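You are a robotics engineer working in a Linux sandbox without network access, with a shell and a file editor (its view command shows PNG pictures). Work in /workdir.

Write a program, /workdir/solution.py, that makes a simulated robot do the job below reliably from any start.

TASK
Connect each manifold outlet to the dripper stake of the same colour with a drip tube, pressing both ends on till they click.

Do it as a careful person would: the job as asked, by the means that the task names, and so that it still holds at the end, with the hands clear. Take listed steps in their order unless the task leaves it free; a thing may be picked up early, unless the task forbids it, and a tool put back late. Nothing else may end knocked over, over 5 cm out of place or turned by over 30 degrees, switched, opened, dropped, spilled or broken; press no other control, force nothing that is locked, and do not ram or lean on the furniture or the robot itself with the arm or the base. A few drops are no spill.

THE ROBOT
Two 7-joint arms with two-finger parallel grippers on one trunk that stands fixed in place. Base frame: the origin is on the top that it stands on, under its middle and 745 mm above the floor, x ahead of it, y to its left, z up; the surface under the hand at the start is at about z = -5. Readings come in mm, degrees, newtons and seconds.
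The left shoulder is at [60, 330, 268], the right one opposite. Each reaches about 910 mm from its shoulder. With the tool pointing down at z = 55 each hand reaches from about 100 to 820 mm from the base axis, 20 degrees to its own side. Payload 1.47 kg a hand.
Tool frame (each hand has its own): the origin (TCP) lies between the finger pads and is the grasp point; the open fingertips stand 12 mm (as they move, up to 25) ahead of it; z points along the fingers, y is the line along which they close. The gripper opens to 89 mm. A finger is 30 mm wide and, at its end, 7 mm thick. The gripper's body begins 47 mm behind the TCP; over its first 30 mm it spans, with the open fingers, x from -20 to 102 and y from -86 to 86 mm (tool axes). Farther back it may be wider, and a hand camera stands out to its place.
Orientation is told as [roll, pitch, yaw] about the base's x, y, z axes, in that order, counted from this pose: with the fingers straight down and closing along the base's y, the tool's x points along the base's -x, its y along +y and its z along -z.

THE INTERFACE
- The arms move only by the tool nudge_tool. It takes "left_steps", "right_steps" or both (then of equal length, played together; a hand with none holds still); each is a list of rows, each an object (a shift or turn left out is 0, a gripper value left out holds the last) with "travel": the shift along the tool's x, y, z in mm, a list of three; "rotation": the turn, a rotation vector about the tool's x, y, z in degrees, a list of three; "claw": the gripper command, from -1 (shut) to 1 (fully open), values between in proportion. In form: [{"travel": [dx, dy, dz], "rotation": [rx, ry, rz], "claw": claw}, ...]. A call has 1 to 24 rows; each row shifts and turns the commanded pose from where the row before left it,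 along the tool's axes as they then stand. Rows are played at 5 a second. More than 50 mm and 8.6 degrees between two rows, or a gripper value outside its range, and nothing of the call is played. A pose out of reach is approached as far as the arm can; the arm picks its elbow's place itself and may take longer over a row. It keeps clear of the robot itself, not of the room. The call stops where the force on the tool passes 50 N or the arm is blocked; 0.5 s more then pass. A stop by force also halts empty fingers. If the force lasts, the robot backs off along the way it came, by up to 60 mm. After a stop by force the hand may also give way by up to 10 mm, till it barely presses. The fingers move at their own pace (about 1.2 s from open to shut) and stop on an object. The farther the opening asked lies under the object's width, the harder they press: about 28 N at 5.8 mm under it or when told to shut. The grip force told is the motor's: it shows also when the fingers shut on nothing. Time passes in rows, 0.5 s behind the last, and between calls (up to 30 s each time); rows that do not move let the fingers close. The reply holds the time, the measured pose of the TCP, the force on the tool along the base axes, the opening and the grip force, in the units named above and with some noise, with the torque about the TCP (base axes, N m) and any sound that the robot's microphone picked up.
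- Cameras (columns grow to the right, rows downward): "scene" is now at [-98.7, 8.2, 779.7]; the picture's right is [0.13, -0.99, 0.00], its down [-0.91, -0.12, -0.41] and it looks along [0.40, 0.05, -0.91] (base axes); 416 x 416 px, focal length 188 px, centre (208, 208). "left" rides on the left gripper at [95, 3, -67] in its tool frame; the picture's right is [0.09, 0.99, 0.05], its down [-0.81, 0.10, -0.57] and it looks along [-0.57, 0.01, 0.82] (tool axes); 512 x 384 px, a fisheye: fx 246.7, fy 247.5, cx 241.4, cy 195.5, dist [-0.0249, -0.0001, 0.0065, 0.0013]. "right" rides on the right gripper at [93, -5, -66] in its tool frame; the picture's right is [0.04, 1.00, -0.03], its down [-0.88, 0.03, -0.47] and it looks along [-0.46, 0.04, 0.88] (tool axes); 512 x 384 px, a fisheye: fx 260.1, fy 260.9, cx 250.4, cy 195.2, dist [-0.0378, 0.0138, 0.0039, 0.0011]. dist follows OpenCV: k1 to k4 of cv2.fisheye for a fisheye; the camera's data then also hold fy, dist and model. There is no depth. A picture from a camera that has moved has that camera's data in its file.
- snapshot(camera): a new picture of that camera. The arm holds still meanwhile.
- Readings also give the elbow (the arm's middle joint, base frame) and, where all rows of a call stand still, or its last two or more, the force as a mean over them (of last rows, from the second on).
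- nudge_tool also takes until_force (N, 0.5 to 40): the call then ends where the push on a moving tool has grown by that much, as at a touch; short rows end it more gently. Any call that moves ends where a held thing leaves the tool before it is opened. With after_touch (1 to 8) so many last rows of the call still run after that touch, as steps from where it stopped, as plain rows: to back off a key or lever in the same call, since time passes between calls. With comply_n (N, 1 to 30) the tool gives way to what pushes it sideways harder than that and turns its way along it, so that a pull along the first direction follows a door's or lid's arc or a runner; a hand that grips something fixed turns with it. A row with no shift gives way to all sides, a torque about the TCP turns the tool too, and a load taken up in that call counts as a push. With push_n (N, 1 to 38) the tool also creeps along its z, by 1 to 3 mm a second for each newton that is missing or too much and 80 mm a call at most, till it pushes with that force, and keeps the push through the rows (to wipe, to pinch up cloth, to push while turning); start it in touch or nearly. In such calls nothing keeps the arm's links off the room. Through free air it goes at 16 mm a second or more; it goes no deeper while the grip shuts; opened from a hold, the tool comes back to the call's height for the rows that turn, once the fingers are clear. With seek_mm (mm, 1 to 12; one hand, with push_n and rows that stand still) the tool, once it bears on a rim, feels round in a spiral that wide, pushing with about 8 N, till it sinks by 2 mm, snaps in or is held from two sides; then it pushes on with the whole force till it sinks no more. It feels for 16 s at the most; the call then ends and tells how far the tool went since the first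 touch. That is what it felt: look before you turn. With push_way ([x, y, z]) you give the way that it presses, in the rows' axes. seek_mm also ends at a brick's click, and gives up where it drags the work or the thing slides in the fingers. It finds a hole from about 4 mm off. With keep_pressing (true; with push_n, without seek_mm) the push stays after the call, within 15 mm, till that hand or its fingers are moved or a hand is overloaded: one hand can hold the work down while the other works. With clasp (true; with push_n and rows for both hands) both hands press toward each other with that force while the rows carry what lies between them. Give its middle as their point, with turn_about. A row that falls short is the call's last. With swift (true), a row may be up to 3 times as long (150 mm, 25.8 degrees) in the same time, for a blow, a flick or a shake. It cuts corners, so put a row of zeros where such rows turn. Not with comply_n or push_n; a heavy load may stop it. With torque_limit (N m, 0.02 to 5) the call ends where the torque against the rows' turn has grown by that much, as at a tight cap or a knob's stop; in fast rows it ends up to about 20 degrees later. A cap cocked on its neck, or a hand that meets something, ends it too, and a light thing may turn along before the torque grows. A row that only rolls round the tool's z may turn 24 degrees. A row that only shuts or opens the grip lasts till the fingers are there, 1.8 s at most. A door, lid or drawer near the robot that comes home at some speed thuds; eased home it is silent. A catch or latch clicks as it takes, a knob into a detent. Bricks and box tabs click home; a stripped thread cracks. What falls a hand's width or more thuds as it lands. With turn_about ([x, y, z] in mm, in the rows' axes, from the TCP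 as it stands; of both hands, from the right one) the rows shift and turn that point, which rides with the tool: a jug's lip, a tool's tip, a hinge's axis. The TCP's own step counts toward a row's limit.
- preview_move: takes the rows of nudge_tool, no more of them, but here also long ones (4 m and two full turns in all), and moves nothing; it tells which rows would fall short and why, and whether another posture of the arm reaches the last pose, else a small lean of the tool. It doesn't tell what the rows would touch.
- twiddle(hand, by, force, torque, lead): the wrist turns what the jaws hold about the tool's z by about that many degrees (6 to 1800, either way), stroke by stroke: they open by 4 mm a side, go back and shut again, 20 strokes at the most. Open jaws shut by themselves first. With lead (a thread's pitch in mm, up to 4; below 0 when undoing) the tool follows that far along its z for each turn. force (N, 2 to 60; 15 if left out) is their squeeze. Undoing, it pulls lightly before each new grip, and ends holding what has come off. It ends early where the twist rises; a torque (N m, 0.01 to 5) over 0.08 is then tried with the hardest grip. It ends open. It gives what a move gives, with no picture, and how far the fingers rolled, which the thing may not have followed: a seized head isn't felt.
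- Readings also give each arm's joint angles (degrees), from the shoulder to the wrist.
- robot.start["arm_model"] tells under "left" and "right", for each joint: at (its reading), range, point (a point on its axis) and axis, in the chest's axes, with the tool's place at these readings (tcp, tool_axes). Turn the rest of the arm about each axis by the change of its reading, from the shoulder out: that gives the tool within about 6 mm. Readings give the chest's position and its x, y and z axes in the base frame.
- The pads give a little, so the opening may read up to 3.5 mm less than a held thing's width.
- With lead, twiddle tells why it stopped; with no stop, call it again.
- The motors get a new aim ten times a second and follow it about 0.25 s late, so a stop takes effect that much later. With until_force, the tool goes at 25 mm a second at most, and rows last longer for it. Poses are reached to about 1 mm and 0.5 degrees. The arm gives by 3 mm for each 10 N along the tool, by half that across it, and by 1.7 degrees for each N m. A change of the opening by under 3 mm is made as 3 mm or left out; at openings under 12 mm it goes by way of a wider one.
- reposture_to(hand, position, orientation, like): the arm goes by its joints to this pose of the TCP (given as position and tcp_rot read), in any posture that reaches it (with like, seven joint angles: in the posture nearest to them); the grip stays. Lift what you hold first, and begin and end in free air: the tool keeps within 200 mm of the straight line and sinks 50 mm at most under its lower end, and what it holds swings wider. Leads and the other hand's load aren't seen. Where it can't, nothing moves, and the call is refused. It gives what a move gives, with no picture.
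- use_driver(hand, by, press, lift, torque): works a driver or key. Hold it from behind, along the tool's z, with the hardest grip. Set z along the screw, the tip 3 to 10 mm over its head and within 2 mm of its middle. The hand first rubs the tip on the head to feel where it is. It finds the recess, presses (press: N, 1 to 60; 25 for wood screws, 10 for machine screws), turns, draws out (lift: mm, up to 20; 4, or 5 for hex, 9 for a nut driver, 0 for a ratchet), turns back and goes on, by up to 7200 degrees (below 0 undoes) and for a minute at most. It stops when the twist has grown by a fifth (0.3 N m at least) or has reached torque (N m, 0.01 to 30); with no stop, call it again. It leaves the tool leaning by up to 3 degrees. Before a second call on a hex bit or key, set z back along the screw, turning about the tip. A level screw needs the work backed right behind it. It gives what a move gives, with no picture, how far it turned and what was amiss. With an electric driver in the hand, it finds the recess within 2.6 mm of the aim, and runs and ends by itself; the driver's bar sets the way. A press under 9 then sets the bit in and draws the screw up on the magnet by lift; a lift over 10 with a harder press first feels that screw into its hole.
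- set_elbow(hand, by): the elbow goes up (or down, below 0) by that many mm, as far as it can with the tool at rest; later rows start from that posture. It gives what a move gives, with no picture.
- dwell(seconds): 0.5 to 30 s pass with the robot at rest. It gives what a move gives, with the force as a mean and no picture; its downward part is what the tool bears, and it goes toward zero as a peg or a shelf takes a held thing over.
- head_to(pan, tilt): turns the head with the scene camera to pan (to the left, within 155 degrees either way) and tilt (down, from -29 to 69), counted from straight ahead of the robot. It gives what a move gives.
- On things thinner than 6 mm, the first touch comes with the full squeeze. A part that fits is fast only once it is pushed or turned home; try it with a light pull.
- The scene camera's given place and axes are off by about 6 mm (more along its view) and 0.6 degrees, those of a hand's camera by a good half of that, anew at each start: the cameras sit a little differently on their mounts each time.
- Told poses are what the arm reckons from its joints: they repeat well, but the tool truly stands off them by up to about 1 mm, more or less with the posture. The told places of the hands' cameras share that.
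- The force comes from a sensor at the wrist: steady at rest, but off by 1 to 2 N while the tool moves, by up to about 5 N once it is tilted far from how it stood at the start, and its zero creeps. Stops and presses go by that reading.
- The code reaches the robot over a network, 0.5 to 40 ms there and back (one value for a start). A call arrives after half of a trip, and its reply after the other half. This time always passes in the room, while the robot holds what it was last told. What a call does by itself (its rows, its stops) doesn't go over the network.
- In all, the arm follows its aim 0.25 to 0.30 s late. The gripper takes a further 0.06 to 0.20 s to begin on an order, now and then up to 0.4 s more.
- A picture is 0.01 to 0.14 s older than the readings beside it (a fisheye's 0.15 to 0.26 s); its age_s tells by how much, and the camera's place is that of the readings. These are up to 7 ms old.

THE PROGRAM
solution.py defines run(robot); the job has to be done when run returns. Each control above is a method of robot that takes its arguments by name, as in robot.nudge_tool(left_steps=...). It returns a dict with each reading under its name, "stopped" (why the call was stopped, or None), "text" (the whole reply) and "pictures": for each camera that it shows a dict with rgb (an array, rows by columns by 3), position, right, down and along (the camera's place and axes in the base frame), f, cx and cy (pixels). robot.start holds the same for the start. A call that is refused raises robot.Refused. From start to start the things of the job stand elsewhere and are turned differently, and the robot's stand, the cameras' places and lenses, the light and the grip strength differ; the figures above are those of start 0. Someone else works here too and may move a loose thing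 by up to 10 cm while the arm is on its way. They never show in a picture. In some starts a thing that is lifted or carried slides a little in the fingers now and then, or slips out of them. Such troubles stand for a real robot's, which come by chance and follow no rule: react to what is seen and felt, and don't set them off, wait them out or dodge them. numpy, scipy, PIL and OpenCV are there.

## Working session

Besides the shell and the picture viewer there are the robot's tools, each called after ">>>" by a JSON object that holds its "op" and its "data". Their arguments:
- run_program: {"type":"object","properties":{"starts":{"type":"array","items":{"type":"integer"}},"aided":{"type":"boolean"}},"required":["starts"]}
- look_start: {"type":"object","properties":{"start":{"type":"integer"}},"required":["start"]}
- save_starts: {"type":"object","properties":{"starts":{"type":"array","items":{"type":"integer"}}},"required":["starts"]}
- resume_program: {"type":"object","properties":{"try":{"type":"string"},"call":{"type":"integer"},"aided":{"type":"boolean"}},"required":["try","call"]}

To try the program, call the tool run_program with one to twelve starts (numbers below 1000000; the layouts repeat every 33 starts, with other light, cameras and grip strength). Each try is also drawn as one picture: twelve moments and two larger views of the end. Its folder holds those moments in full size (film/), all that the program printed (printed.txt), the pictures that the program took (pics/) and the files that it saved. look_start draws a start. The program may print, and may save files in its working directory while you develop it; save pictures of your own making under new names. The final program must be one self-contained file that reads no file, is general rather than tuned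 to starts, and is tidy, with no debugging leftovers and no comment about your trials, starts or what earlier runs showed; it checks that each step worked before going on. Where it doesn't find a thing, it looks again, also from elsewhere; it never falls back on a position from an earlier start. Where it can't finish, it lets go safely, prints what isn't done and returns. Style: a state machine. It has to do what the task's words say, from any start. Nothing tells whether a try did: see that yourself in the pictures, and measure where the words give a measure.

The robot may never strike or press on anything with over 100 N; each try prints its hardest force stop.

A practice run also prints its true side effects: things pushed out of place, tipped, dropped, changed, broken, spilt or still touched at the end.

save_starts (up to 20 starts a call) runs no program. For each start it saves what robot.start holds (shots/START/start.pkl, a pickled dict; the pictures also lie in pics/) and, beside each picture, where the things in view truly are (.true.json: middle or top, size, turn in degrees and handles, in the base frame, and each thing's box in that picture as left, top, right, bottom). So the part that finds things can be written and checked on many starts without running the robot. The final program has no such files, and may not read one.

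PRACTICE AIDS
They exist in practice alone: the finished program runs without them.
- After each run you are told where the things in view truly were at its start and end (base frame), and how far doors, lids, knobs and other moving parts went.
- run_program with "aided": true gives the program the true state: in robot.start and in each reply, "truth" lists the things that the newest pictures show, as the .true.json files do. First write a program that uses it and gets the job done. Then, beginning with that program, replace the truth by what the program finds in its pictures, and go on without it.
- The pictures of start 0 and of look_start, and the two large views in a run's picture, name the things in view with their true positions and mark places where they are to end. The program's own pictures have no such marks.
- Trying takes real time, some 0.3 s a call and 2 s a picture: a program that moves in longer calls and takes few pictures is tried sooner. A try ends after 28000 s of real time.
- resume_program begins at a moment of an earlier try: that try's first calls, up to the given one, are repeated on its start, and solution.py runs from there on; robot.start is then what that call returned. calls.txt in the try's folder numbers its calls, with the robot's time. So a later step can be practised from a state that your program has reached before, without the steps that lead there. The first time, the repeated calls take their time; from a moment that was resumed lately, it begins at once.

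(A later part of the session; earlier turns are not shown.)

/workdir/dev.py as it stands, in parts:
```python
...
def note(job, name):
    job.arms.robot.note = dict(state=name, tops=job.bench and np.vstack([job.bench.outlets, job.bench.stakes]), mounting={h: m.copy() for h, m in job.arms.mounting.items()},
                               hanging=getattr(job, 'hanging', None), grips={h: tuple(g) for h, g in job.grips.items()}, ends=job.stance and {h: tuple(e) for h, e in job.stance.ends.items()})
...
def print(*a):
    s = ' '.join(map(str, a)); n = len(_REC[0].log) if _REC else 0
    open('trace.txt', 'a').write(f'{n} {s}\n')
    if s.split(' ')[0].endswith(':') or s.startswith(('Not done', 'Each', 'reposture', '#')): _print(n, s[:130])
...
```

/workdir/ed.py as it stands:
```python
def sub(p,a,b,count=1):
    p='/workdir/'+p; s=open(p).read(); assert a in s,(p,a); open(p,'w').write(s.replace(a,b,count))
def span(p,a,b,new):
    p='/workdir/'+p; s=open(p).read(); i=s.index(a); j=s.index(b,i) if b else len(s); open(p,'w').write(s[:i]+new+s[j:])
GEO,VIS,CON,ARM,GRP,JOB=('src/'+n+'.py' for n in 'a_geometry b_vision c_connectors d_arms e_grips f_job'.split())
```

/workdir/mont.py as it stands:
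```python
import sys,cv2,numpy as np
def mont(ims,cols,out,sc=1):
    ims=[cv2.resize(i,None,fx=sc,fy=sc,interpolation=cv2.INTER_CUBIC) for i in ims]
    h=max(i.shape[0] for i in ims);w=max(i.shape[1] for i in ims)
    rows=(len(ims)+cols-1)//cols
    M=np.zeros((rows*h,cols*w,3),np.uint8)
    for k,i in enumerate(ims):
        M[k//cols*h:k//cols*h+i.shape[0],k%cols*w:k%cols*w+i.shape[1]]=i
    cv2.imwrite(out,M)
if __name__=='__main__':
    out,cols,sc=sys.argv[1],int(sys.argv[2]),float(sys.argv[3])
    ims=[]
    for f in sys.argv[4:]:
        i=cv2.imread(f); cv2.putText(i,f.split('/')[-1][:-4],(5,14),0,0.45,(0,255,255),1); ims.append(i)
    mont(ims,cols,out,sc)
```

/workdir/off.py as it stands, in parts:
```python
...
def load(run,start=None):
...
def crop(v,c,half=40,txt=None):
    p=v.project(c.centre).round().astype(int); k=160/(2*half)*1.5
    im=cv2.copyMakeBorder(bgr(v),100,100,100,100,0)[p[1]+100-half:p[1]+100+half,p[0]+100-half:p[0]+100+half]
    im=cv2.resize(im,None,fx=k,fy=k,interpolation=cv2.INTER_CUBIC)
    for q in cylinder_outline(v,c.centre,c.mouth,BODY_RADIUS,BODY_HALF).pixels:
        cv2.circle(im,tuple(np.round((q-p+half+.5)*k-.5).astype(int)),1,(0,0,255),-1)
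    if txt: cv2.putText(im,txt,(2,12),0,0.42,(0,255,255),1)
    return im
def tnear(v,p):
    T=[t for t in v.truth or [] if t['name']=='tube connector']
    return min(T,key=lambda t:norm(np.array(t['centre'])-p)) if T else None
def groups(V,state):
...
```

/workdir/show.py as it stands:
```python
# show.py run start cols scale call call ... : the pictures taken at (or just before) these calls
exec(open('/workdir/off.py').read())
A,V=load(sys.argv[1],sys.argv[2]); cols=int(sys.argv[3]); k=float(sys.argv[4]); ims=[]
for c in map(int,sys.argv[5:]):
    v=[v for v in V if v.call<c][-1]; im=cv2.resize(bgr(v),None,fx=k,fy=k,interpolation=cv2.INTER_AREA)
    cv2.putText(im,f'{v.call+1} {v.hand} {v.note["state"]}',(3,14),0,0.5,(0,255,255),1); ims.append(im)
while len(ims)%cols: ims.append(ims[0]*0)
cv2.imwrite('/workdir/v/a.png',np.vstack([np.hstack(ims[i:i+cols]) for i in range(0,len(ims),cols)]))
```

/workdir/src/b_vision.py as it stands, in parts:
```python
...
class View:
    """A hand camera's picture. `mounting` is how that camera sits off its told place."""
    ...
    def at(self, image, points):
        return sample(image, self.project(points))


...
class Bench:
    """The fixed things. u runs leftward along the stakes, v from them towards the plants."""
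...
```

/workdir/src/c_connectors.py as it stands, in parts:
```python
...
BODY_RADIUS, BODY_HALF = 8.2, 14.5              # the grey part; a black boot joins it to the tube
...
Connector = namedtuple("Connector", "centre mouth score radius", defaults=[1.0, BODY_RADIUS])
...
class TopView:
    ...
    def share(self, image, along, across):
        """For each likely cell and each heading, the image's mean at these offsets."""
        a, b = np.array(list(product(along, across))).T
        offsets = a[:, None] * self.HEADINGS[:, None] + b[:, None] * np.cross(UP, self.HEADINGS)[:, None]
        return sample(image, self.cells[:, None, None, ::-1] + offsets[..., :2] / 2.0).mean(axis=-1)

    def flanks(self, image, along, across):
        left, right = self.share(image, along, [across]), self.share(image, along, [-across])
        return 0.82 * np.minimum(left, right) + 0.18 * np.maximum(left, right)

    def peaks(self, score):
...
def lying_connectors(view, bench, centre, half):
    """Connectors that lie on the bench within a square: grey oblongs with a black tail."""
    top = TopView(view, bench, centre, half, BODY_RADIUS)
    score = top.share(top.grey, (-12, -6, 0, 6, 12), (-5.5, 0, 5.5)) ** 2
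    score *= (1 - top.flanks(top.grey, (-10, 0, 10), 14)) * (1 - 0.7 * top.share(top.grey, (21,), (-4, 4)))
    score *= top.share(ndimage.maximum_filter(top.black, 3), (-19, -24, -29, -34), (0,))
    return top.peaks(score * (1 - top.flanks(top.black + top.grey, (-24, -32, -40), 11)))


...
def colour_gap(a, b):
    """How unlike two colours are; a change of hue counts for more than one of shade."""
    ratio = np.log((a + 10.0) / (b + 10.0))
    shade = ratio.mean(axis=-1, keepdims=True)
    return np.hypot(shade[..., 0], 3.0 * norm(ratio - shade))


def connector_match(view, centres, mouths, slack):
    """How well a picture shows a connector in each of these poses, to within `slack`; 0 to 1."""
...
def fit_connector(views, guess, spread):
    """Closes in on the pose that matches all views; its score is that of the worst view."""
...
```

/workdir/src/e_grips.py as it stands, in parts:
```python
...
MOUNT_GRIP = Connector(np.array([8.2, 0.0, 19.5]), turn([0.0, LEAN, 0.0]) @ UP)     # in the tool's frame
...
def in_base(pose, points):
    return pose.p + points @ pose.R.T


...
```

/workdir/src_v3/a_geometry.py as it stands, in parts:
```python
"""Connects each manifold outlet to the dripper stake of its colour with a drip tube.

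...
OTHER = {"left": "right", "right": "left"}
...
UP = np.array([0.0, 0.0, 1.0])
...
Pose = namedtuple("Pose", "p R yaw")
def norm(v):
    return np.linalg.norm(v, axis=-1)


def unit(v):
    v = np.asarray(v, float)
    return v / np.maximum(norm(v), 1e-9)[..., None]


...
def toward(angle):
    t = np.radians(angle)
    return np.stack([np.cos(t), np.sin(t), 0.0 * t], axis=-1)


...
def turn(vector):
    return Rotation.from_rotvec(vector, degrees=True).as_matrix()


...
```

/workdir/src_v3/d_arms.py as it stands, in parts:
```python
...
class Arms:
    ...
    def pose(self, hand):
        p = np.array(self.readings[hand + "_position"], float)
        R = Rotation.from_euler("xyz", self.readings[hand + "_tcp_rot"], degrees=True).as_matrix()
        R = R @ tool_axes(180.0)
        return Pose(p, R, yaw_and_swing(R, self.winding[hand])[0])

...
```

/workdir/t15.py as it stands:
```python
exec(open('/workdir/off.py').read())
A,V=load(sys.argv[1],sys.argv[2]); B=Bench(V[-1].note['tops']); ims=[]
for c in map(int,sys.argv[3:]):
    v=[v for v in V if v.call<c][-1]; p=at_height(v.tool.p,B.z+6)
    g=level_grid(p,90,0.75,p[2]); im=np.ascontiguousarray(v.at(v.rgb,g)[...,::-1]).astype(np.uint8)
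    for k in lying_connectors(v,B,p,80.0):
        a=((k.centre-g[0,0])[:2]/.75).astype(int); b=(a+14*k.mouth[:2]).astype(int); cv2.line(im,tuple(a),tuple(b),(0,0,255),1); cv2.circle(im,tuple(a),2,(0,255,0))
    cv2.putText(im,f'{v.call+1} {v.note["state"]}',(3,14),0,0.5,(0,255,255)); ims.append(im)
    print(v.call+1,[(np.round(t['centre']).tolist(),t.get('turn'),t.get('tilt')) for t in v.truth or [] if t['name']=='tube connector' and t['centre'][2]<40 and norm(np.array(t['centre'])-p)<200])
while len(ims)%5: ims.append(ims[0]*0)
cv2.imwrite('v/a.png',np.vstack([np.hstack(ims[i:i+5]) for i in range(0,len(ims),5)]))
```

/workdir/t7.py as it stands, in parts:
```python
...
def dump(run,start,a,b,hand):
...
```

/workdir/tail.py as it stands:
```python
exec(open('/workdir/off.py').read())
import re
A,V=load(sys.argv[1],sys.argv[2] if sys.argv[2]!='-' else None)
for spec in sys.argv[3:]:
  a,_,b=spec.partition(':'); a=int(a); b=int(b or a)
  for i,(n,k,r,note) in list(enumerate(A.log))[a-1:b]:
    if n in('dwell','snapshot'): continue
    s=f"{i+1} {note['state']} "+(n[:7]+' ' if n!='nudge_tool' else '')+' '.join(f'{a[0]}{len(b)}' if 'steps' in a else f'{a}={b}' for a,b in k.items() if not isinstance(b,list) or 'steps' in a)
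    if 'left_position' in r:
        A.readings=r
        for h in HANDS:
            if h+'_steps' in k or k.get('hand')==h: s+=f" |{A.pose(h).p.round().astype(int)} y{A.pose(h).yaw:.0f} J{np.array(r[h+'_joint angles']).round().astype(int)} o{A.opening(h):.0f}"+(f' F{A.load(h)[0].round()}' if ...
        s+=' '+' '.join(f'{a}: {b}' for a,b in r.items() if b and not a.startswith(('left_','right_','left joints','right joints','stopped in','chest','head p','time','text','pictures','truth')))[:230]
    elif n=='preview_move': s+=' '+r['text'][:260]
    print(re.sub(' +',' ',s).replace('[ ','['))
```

View /workdir/runs/027_start17/film.png

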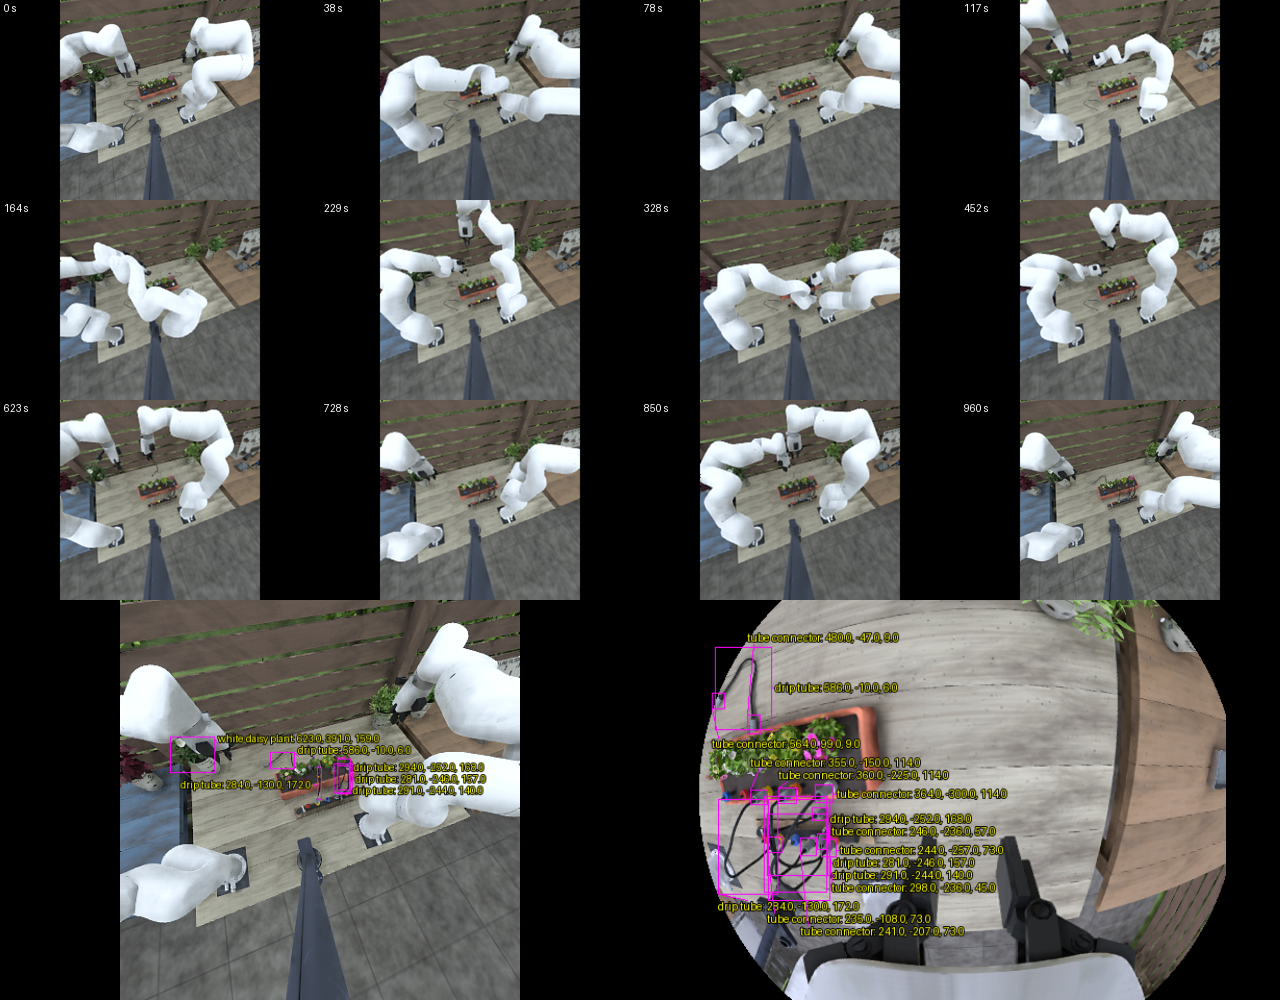

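```bash
cd /workdir && cat > t20.py <<'E'
exec(open('/workdir/off.py').read())
A,V=load(sys.argv[1],sys.argv[2])
for c in map(int,sys.argv[3:]):
    v=[v for v in V if v.call<c][-1]
    print(v.call+1,v.hand[0],*(('| ' if t['name']=='drip tube' else str(np.round(t['centre']).astype(int).tolist()).replace(' ','')) for t in v.truth if 'tube' in t['name']))
E
python3 t20.py 27 17 172 174 191 194 204 216 227; python3 tail.py 27 17 156:168 185:187 207:213| grep -v preview | cut -c1-160; python3 show.py 27 17 3 0.8 172 191 194 204 216 219
```

```text
171 l |  [377,188,113] [412,188,346] |  [235,124,8] [319,78,8] |  [503,32,8] [549,27,8] |  [292,-399,8] [318,-392,8] |  [522,-341,8] [579,-349,8]
173 r |  [371,190,113] [413,188,345] |  [235,124,8] [319,78,8] |  [503,32,8] [549,27,8] |  [292,-399,8] [318,-392,8] |  [522,-341,8] [579,-349,8]
191 l |  [654,-21,110] [628,43,282] |  [319,78,8] |  [503,32,8] [549,27,8] |  [292,-399,8] [318,-392,8] |  [601,-70,150] [655,-132,339]
194 l |  [595,1,108] [530,40,283] |  |  [503,32,8] [549,27,8] |  [292,-399,8] [318,-392,8] |  [601,-70,151] [655,-132,339]
204 r |  [613,-87,19] [590,-20,176] |  |  [503,32,8] [549,27,8] |  [292,-399,8] [318,-392,8] |  [601,-70,151] [655,-132,339]
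216 r |  [535,92,110] [501,75,349] |  |  [503,32,8] [549,27,8] |  [505,76,311] [548,135,144]
227 l |  [535,91,110] [501,75,349] |  [235,124,8] [319,78,8] |  [503,32,8] [549,27,8] |  [292,-399,8] [318,-392,8] |  [505,76,311] [548,135,144]
156 let_go l1 |[536 14 281] y-249 J[-62 27 96 126 7 21 131] o16 stops so far: 1
157 let_go r1 |[420 -60 279] y-242 J[-54 -59 83 108 13 80 -96] o60 stops so far: 1
158 let_go r2 |[416 -113 297] y-242 J[-48 -58 75 117 11 76 -100] o60 stops so far: 1
159 lay_down r1 |[417 -115 321] y-242 J[-49 -57 73 114 9 78 -101] o60 stops so far: 1
160 lay_down repostu hand=right |[390 -501 320] y0 J[-34 -28 3 131 7 69 -33] o60 stops so far: 1
161 lay_down l22 |[570 114 70] y-267 J[-20 39 50 106 -37 53 140] o16 stops so far: 1
162 lay_down l21 until_force=4.0 |[570 112 35] y-267 J[-17 42 46 106 -40 50 142] o16 stopped: stopped in row 20 (left hand): the force on the tool changed by as
163 lay_down l1 |[570 112 35] y-267 J[-17 42 46 106 -40 50 142] o32 stops so far: 1
165 lay_down l9 |[570 112 195] y-267 J[-24 29 58 98 -26 67 134] o32 stops so far: 1
166 lay_down l12 until_force=4.0 |[570 111 255] y-267 J[-24 26 58 92 -22 75 131] o32 stops so far: 1
167 lay_down l2 |[571 112 319] y-267 J[-22 25 60 81 -22 86 130] o32 stops so far: 1
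168 lay_down l1 |[571 112 321] y-267 J[-22 25 59 81 -22 86 130] o32 stops so far: 1
185 hold_out l15 |[506 136 320] y-267 J[31 1 -8 100 0 78 117] o32 stops so far: 1
187 hold_out r24 |[548 -118 328] y-17 J[7 12 19 87 -4 82 43] o16 stops so far: 1
207 let_go l2 |[591 -20 219] y-276 J[30 15 -1 113 76 29 50] o16 stops so far: 1
208 let_go r1 |[656 -132 358] y-17 J[14 45 15 30 -11 106 38] o60 stops so far: 1
209 let_go r2 |[660 -202 383] y-17 J[8 45 14 25 -10 111 32] o60 stops so far: 1
210 hold_out r13 |[535 -143 320] y-87 J[4 6 19 94 -2 80 110] o60 stops so far: 1
212 hold_out l24 |[521 108 320] y-55 J[29 6 -3 94 0 79 -30] o16 stops so far: 1
213 hold_out l15 |[518 83 327] y-153 J[21 24 -2 69 19 104 -132] o16 stops so far: 1
```

View /workdir/v/a.png

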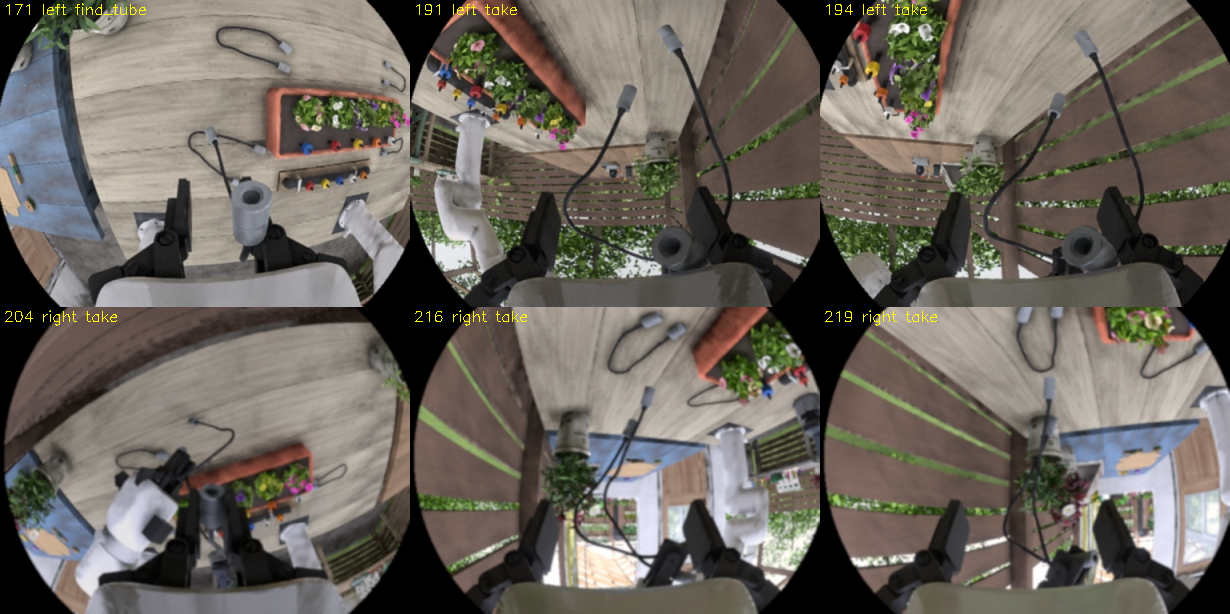

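```bash
cd /workdir && cat > t21.py <<'E'
exec(open('/workdir/off.py').read())
for spec in sys.argv[2:]:
    st,*calls=spec.split(':'); A,V=load(sys.argv[1],st); B=Bench(V[-1].note['tops']); out=[]
    for c in map(int,calls):
        G=[G for G in groups(V,'take') if G[0].call<c][-1]; v=G[1]; A.readings=v.readings; P=A.pose(OTHER[v.hand])
        T=sorted([np.array(t['centre']) for t in v.truth or [] if t['name']=='tube connector'],key=lambda p:norm(p-P.p))[:2]
        out.append(f"{c}@{v.readings['time']:.0f}s{((T[1]-T[0])@P.R).round().astype(int).tolist()}".replace(' ',''))
    print(st,*out)
E
python3 t21.py 27 7:413:430:447:464:505:522:539:556:600 12:518:535:552:571 5:195:212:229; python3 t21.py 26 13:568:585:602:619 6:602:619; grep pick runs/027_start7/trace.txt | cut -c1-80;  python3 t15.py 27 7 $(grep " pick" runs/027_start7/trace.txt | awk '$1>380{print $1}' | head -5)
```

```text
7 413@564s[-8,27,6] 430@588s[-20,35,16] 447@613s[-47,50,32] 464@638s[-46,50,33] 505@700s[-12,29,10] 522@725s[-38,48,38] 539@750s[-39,50,42] 556@774s[-46,52,46] 600@774s[-46,52,46]
12 518@714s[-72,-41,200] 535@740s[-75,-41,200] 552@763s[-74,-42,201] 571@788s[-74,-40,201]
5 195@271s[-35,41,30] 212@295s[-62,51,56] 229@320s[-91,52,81]
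13 568@805s[-17,33,16] 585@829s[-36,47,47] 602@854s[-42,50,56] 619@879s[-65,52,93]
6 602@823s[41,46,63] 619@847s[60,50,89]
65 pick left [552.9 119.6  -0.3] 8.2 -55.0 0.0 38.0 47.0 moved 4 -1 err[-1.4  2.
171 pick left [251.6 152.9  -0.3] 8.2 -125.0 0.0 30.0 36.0 moved 6 1 err[ 1.9  3
277 pick right [ 389.4 -340.5   -0.3] 8.2 -64.0 0.0 38.0 40.0 moved 2 0 err[-0.8
399 pick right [ 361.7 -415.2   -0.3] 8.2 32.0 -32.0 22.0 15.0 moved 1 0 err[-0.
491 pick right [596.9 -92.8  -0.3] 8.2 -79.0 -18.0 22.0 10.0 moved 9 0 err[-0.8 
591 pick right [ 548.  -103.6   -0.3] 8.2 60.0 0.0 38.0 37.0 moved 2 -6 err[-1. 
724 pick left [173.4 128.7  -0.3] 8.2 -112.0 0.0 30.0 41.0 moved 5 2 err[ 0.9  3
398 [([368.0, -446.0, 1.0], None, 86), ([359.0, -416.0, -1.0], None, 90)]
490 [([563.0, -92.0, 1.0], None, 86), ([597.0, -94.0, 0.0], None, 90)]
590 [([551.0, -98.0, 0.0], None, 87), ([599.0, -102.0, 0.0], None, 90)]
723 [([133.0, 146.0, 0.0], None, 90), ([174.0, 129.0, 0.0], None, 90)]
```

View /workdir/v/a.png

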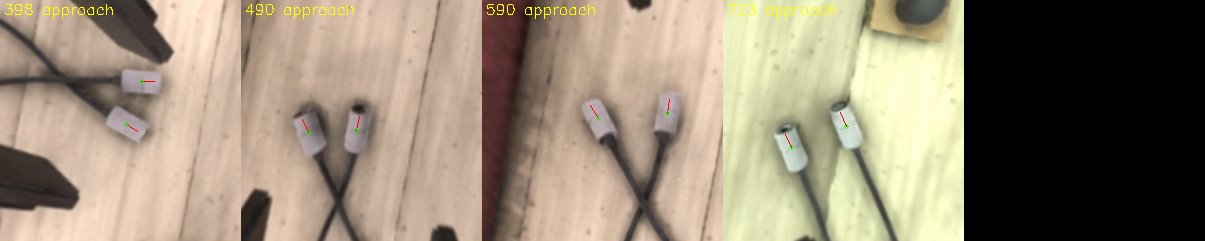

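```bash
cd /workdir && cat > t22.py <<'E'
exec(open('/workdir/off.py').read())
ims=[]
for spec in sys.argv[1:]:
    run,st,*calls=spec.split(':'); A,V=load(run,st); B=Bench(V[-1].note['tops'])
    for c in map(int,calls):
        G=[G for G in groups(V,'take') if G[0].call<c][-1]; H=G[0].note['hanging']; T=[tnear(v,H) for v in G[:2]]; p=np.array(T[1]['centre'])
        f=max((fit_connector(G[:2],Connector(p+4*m,m),3.) for m in turn(T[1]['tilt']*toward(np.arange(0,360,45.)))@-UP),key=lambda f:f.score)
        print(st,c,(p-H).round(),T[1]['tilt'],'moved',round(norm(p-T[0]['centre'])),'fit',round(f.score,2),[round(float(connector_match(v,f.centre,f.mouth,2.5)),2) for v in G[:2]],(f.centre-4*f.mouth-p).round())
        ims+=[cv2.resize(crop(v,f,40,f'{st} {v.call+1}'),(170,170)) for v in G[:2]]
while len(ims)%8: ims.append(ims[0]*0)
cv2.imwrite('v/a.png',np.vstack([np.hstack(ims[i:i+8]) for i in range(0,len(ims),8)]))
E
python3 t22.py 27:12:518:535:552:571 26:6:406 26:10:546 27:17:326 27:14:646
```

```text
12 518 [ -34. -146.   -2.] 21 moved 0 fit 0.44 [0.58, 0.44] [ 0. -4. -0.]
12 535 [  57. -143.   -2.] 21 moved 1 fit 0.24 [0.47, 0.24] [0. 1. 1.]
12 552 [128. -79.  -3.] 21 moved 0 fit 0.26 [0.26, 0.45] [ 1. -2.  1.]
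12 571 [ -34. -148.   -2.] 21 moved 0 fit 0.57 [0.62, 0.57] [1. 1. 2.]
6 406 [39.  2.  4.] 23 moved 14 fit 0.02 [0.02, 0.38] [ 2. -6.  2.]
10 546 [-7.  5. 12.] 23 moved 1 fit 0.3 [0.3, 0.33] [-0. -0.  3.]
17 326 [53. 27.  1.] 24 moved 12 fit 0.05 [0.05, 0.3] [ 4.  7. -3.]
14 646 [-10.  14.  11.] 40 moved 2 fit 0.31 [0.5, 0.31] [-1. -2.  4.]
```

View /workdir/v/a.png

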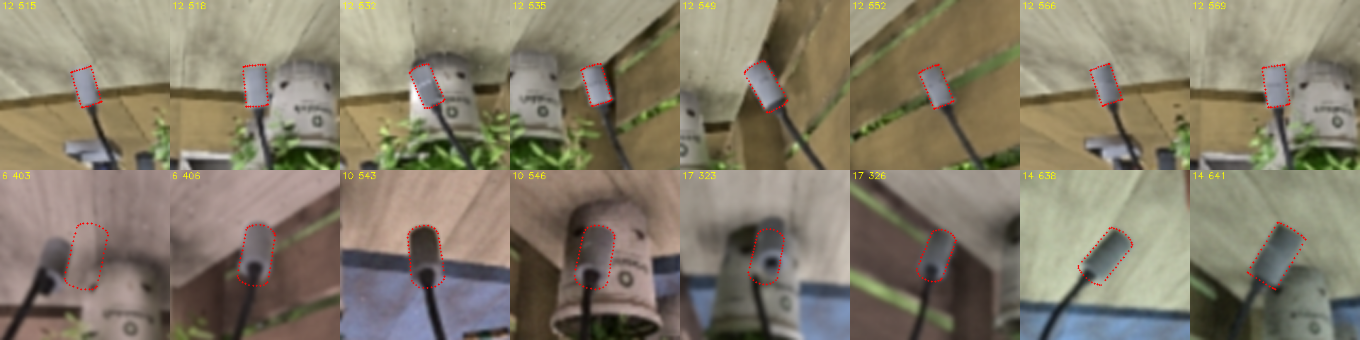

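```bash
cd /workdir && grep " pick" runs/027_start12/trace.txt | tail -2 | cut -c1-120; python3 t15.py 27 12 $(grep " pick" runs/027_start12/trace.txt | awk '$1>480{print $1}' | head -1) >/dev/null; cat > t23.py <<'E'
exec(open('/workdir/off.py').read())
import os
if not os.path.exists('held27.pkl'):
    D=[]
    for d in sorted(glob.glob('runs/02[567]_*')):
        A,V=load(d[5:8],d.split('start')[1]); seen=set()
        for v in V:
            if v.note['state']!='bring': continue
            g=MOUNT_GRIP; c=in_base(v.tool,g.centre); m=v.tool.R@g.mouth; t=tnear(v,c); e=(np.array(t['centre'])+4*m-c)@v.tool.R
            key=(v.hand,tuple(np.round(e/.6)))
            if key in seen: continue
            seen.add(key); q=dict(v.__dict__); q['rgb']=q['rgb'].astype(np.float16); [q.pop(k) for k in('truth','note','readings')]; q['tool']=tuple(q['tool'])
            D.append((d[5:],q,np.array([e@np.cross([0,1,0],g.mouth),e[1],e@g.mouth])))
    pickle.dump(D,open('held27.pkl','wb'))
D=pickle.load(open('held27.pkl','rb')); R=[]
def protrusion(view):
    g=MOUNT_GRIP; side=np.cross([0,1,0],g.mouth)
    S=np.array(list(product(np.arange(-8,16.1,1.),(-1,0,1),(-4,0,4))))
    C=in_base(view.tool,g.centre+S@[g.mouth,(0,1,0),side])
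    m=connector_match(view,C,np.tile(view.tool.R@g.mouth,(len(C),1)),2.0)
    w=np.maximum(m-0.85*m.max(),0)
    return np.average(S[:,0],weights=w),m.max()
for n,q,e in D:
    v=View.__new__(View); v.__dict__.update(q); v.rgb=v.rgb.astype(np.float32); v.tool=Pose(*v.tool)
    m,s=protrusion(v); R.append((m-e[2],s,e[2]))
    if abs(m-e[2]+1)>2.5 or e[2]>4.5 or s<.1: print(n,v.call+1,e,round(m,1),round(s,2))
R=np.array(R); print(len(R),np.percentile(R,[0,2,10,50,90,98,100],axis=0).T*[[1],[10],[1]])
E
python3 t23.py
```

```text
504 pick right [ 267.6 -247.8    5. ] 8.2 127.0 0.0 38.0 27.0 moved 10 -5 err[-0.8  1.4  2. ] dtilt 0
598 pick right [ 546.8 -129.5    5. ] 8.2 91.0 0.0 30.0 38.0 moved 5 4 err[-0.1 -2.5  2. ] dtilt 0
025_start0 327 [ 0.3 -0.   0. ] -0.6 0.03
025_start0 555 [ 0.1  0.2 -0.9] -4.8 0.1
025_start10 152 [-0.3 -0.3  0.4] -3.9 0.15
025_start13 222 [-0.8 -0.9  0.8] -0.7 0.03Traceback (most recent call last):
  File "/workdir/t23.py", line 25, in <module>
    m,s=protrusion(v); R.append((m-e[2],s,e[2]))
        ~~~~~~~~~~^^^
  File "/workdir/t23.py", line 22, in protrusion
    return np.average(S[:,0],weights=w),m.max()
           ~~~~~~~~~~^^^^^^^^^^^^^^^^^^
    raise ZeroDivisionError(
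        "Weights sum to zero, can't be normalized")
ZeroDivisionError: Weights sum to zero, can't be normalized
```

View /workdir/v/a.png

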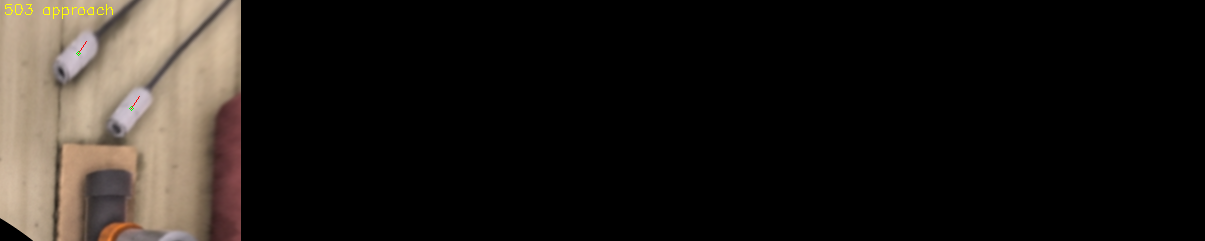

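```bash
cd /workdir && cat > t24.py <<'E'
exec(open('/workdir/off.py').read())
from multiprocessing import Pool
def one(d):
    A,V=load(d[5:8],d.split('start')[1]); B=Bench(V[-1].note['tops']); n=Counter(); seen=set()
    for v in V:
        s=v.note['state']
        if s not in('find_tube','approach','grasp') or not v.truth: continue
        T=[]
        for t in v.truth:
            if t['name']=='drip tube': mid=np.array(t['centre'])
            if t['name']=='tube connector' and t['centre'][2]<B.z+20: T.append((np.array(t['centre']),mid))
        key=(tuple(np.round(v.p/10)),tuple(np.round(sum(c for c,_ in T)/5+UP)))
        if key in seen: continue
        seen.add(key); k='far' if s=='find_tube' else 'near'
        for c in (lying_connectors(v,B,v.p,440.) if k=='far' else lying_connectors(v,B,v.tool.p,150.)):
            t=min(T,key=lambda t:norm(t[0]-c.centre),default=None)
            if t is None or norm(t[0]-c.centre)>14: n[k+' fp']+=1
            elif c.mouth@unit(c.centre-t[1])<-0.3: n[k+' flip']+=1
            else: n[k+' ok']+=1
    return n
with Pool(8) as p: print(sorted(sum(p.map(one,sorted(glob.glob('runs/02[67]_*'))),Counter()).items()))
E
nproc; time python3 t24.py; python3 - <<'E'
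from ed import *
sub(CON,'''    return top.peaks(score * (1 - top.flanks(top.black''','''    score *= 0.6 + 0.45 * top.share(ndimage.maximum_filter(top.black + ~top.shown, 7), (-44, -52, -60), (0,))
    return top.peaks(score * (1 - top.flanks(top.black''')
E
python3 t24.py
```

```text
2
[('far flip', 1), ('far fp', 4), ('far ok', 512), ('near flip', 8), ('near fp', 3), ('near ok', 260)]
[('far fp', 1), ('far ok', 511), ('near flip', 4), ('near fp', 1), ('near ok', 263)]
real	0m32.388s
user	0m57.267s
sys	0m5.045s
```

```bash
cd /workdir && sed -i 's/score \*= 0.6 + 0.45 \* top.share/score *= 0.35 + 0.7 * top.share/' src/c_connectors.py && python3 t24.py; sed -i 's/^    return np.average(S\[:,0\],weights=w),m.max()/    return np.average(S[:,0],weights=w+1e-12),m.max()/' t23.py; python3 t23.py | tail -32 | cut -c1-100
```

```text
[('far fp', 1), ('far ok', 511), ('near flip', 4), ('near fp', 1), ('near ok', 263)]
027_start17 519 [-1.1  0.4  1.3] -1.0 0.1
027_start18 249 [ 0.6  0.3 -0.9] -4.0 0.09
027_start18 251 [ 1.3  0.1 -0.2] -0.1 0.08
027_start18 533 [0.9 0.1 1.5] -1.0 0.06
027_start3 238 [ 1.8 -0.3  8.7] 10.9 0.28
027_start3 253 [ 1.8 -0.4  8.8] 10.1 0.34
027_start3 268 [ 1.8 -0.1  9.3] 8.6 0.17
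027_start3 284 [ 1.4 -0.2  8.6] 10.0 0.15
027_start3 301 [1.6 0.4 8.9] 9.2 0.51
027_start3 335 [1.4 0.5 8. ] 9.6 0.41
027_start3 357 [ 2.  -0.3  8.7] 8.7 0.32
027_start3 372 [-0.8 -1.   0.6] -2.7 0.09
027_start3 386 [ 1.7 -0.3  8.5] 7.7 0.37
027_start3 408 [ 1.8 -0.2  7.7] 5.2 0.3
027_start3 419 [2.2 0.5 7.8] 8.8 0.4
027_start3 430 [1.7 0.4 7.8] 7.9 0.39
027_start3 445 [1.5 0.1 7.9] 6.0 0.17
027_start5 118 [ 0.4 -0.   0.5] 0.1 0.07
027_start5 538 [ 0.2  0.1 -0.8] -2.0 0.06
027_start5 678 [ 2.   0.1 -1.9] -5.0 0.04
027_start7 228 [-2.1 -0.8  1.2] 3.0 0.02
027_start7 332 [0.4 0.3 1.7] 1.0 0.08
027_start7 779 [-0.4 -0.1  0.6] -1.3 0.08
027_start8 122 [ 0.1  0.4 -0.1] 1.8 0.33
027_start8 124 [0.2 0.2 0.7] 1.0 0.01
027_start8 228 [-1.3  0.4 -0.1] 2.0 0.26
027_start8 484 [ 0.1  1.1 -0.4] -2.5 0.08
027_start8 666 [-1.2 -0.6  1.1] -4.0 0.04
027_start9 123 [-1.3  0.2 -0.4] -1.6 0.07
235 [[-10.7  -4.3  -2.9  -0.8   1.2   2.1   3.9]
 [  0.    0.1   0.5   1.4   3.1   3.9   5.1]
 [ -1.9  -1.4  -0.7   0.5   2.2   8.6   9.3]]
```

```bash
cd /workdir && sed -i 's/score \*= 0.35 + 0.7 \* top.share/score *= 0.5 + 0.55 * top.share/' src/c_connectors.py; cat > t25.py <<'E'
exec(open('/workdir/off.py').read())
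D=pickle.load(open('held27.pkl','rb')); R=[]; ims=[]
def protrusion(view):
    g=MOUNT_GRIP; front=g.centre+7*np.cross([0,1,0],g.mouth)
    along=np.arange(-28,36.1,.5)
    rgb=view.at(view.rgb,in_base(view.tool,front+along[:,None,None]*g.mouth+np.outer((-4,0,4),(0,1,0))))
    edge=colour_gap(rgb[4:],rgb[:-4]).mean(1); edge=edge/(edge+.25); a=along[2:-2]
    ms=np.arange(-8,16.1,.5); f=lambda x:np.interp(ms[:,None]+x,a,edge)
    s=f(np.array([-BODY_HALF]))[:,0]+f(np.array([BODY_HALF]))[:,0]-2*f(np.arange(-11,11.1,1)).max(1)*.5
    return ms[np.argmax(s)],s.max()
for i,(n,q,e) in enumerate(D):
    v=View.__new__(View); v.__dict__.update(q); v.rgb=v.rgb.astype(np.float32); v.tool=Pose(*v.tool)
    m,s=protrusion(v); R.append((m-e[2],s,e[2]))
    if abs(m-e[2])>2.6 or i%30==0:
        g=MOUNT_GRIP; P=g.centre+7*np.cross([0,1,0],g.mouth)+np.arange(36,-30,-.4)[:,None,None]*g.mouth+np.outer(np.arange(-14,14,.4),(0,1,0))
        im=np.ascontiguousarray(v.at(v.rgb,in_base(v.tool,P))[...,::-1]*1.3).clip(0,255).astype(np.uint8)
        for k in(-1,1): y=int((36-m-k*BODY_HALF)/.4); cv2.line(im,(0,y),(8,y),(0,0,255))
        cv2.putText(im,f'{m-e[2]:.1f}',(3,160),0,0.45,(0,255,255)); ims.append(im)
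R=np.array(R); print(len(R),np.percentile(R,[0,2,10,50,90,98,100],axis=0).T*[[1],[10],[1]])
cv2.imwrite('v/a.png',np.hstack(ims[:20]))
E
python3 t25.py
```

```text
235 [[-2.1 -1.8 -1.4 -0.6  0.2  0.6  5. ]
 [ 6.2  7.8  9.1 10.3 11.6 12.  12.5]
 [-1.9 -1.4 -0.7  0.5  2.2  8.6  9.3]]
```

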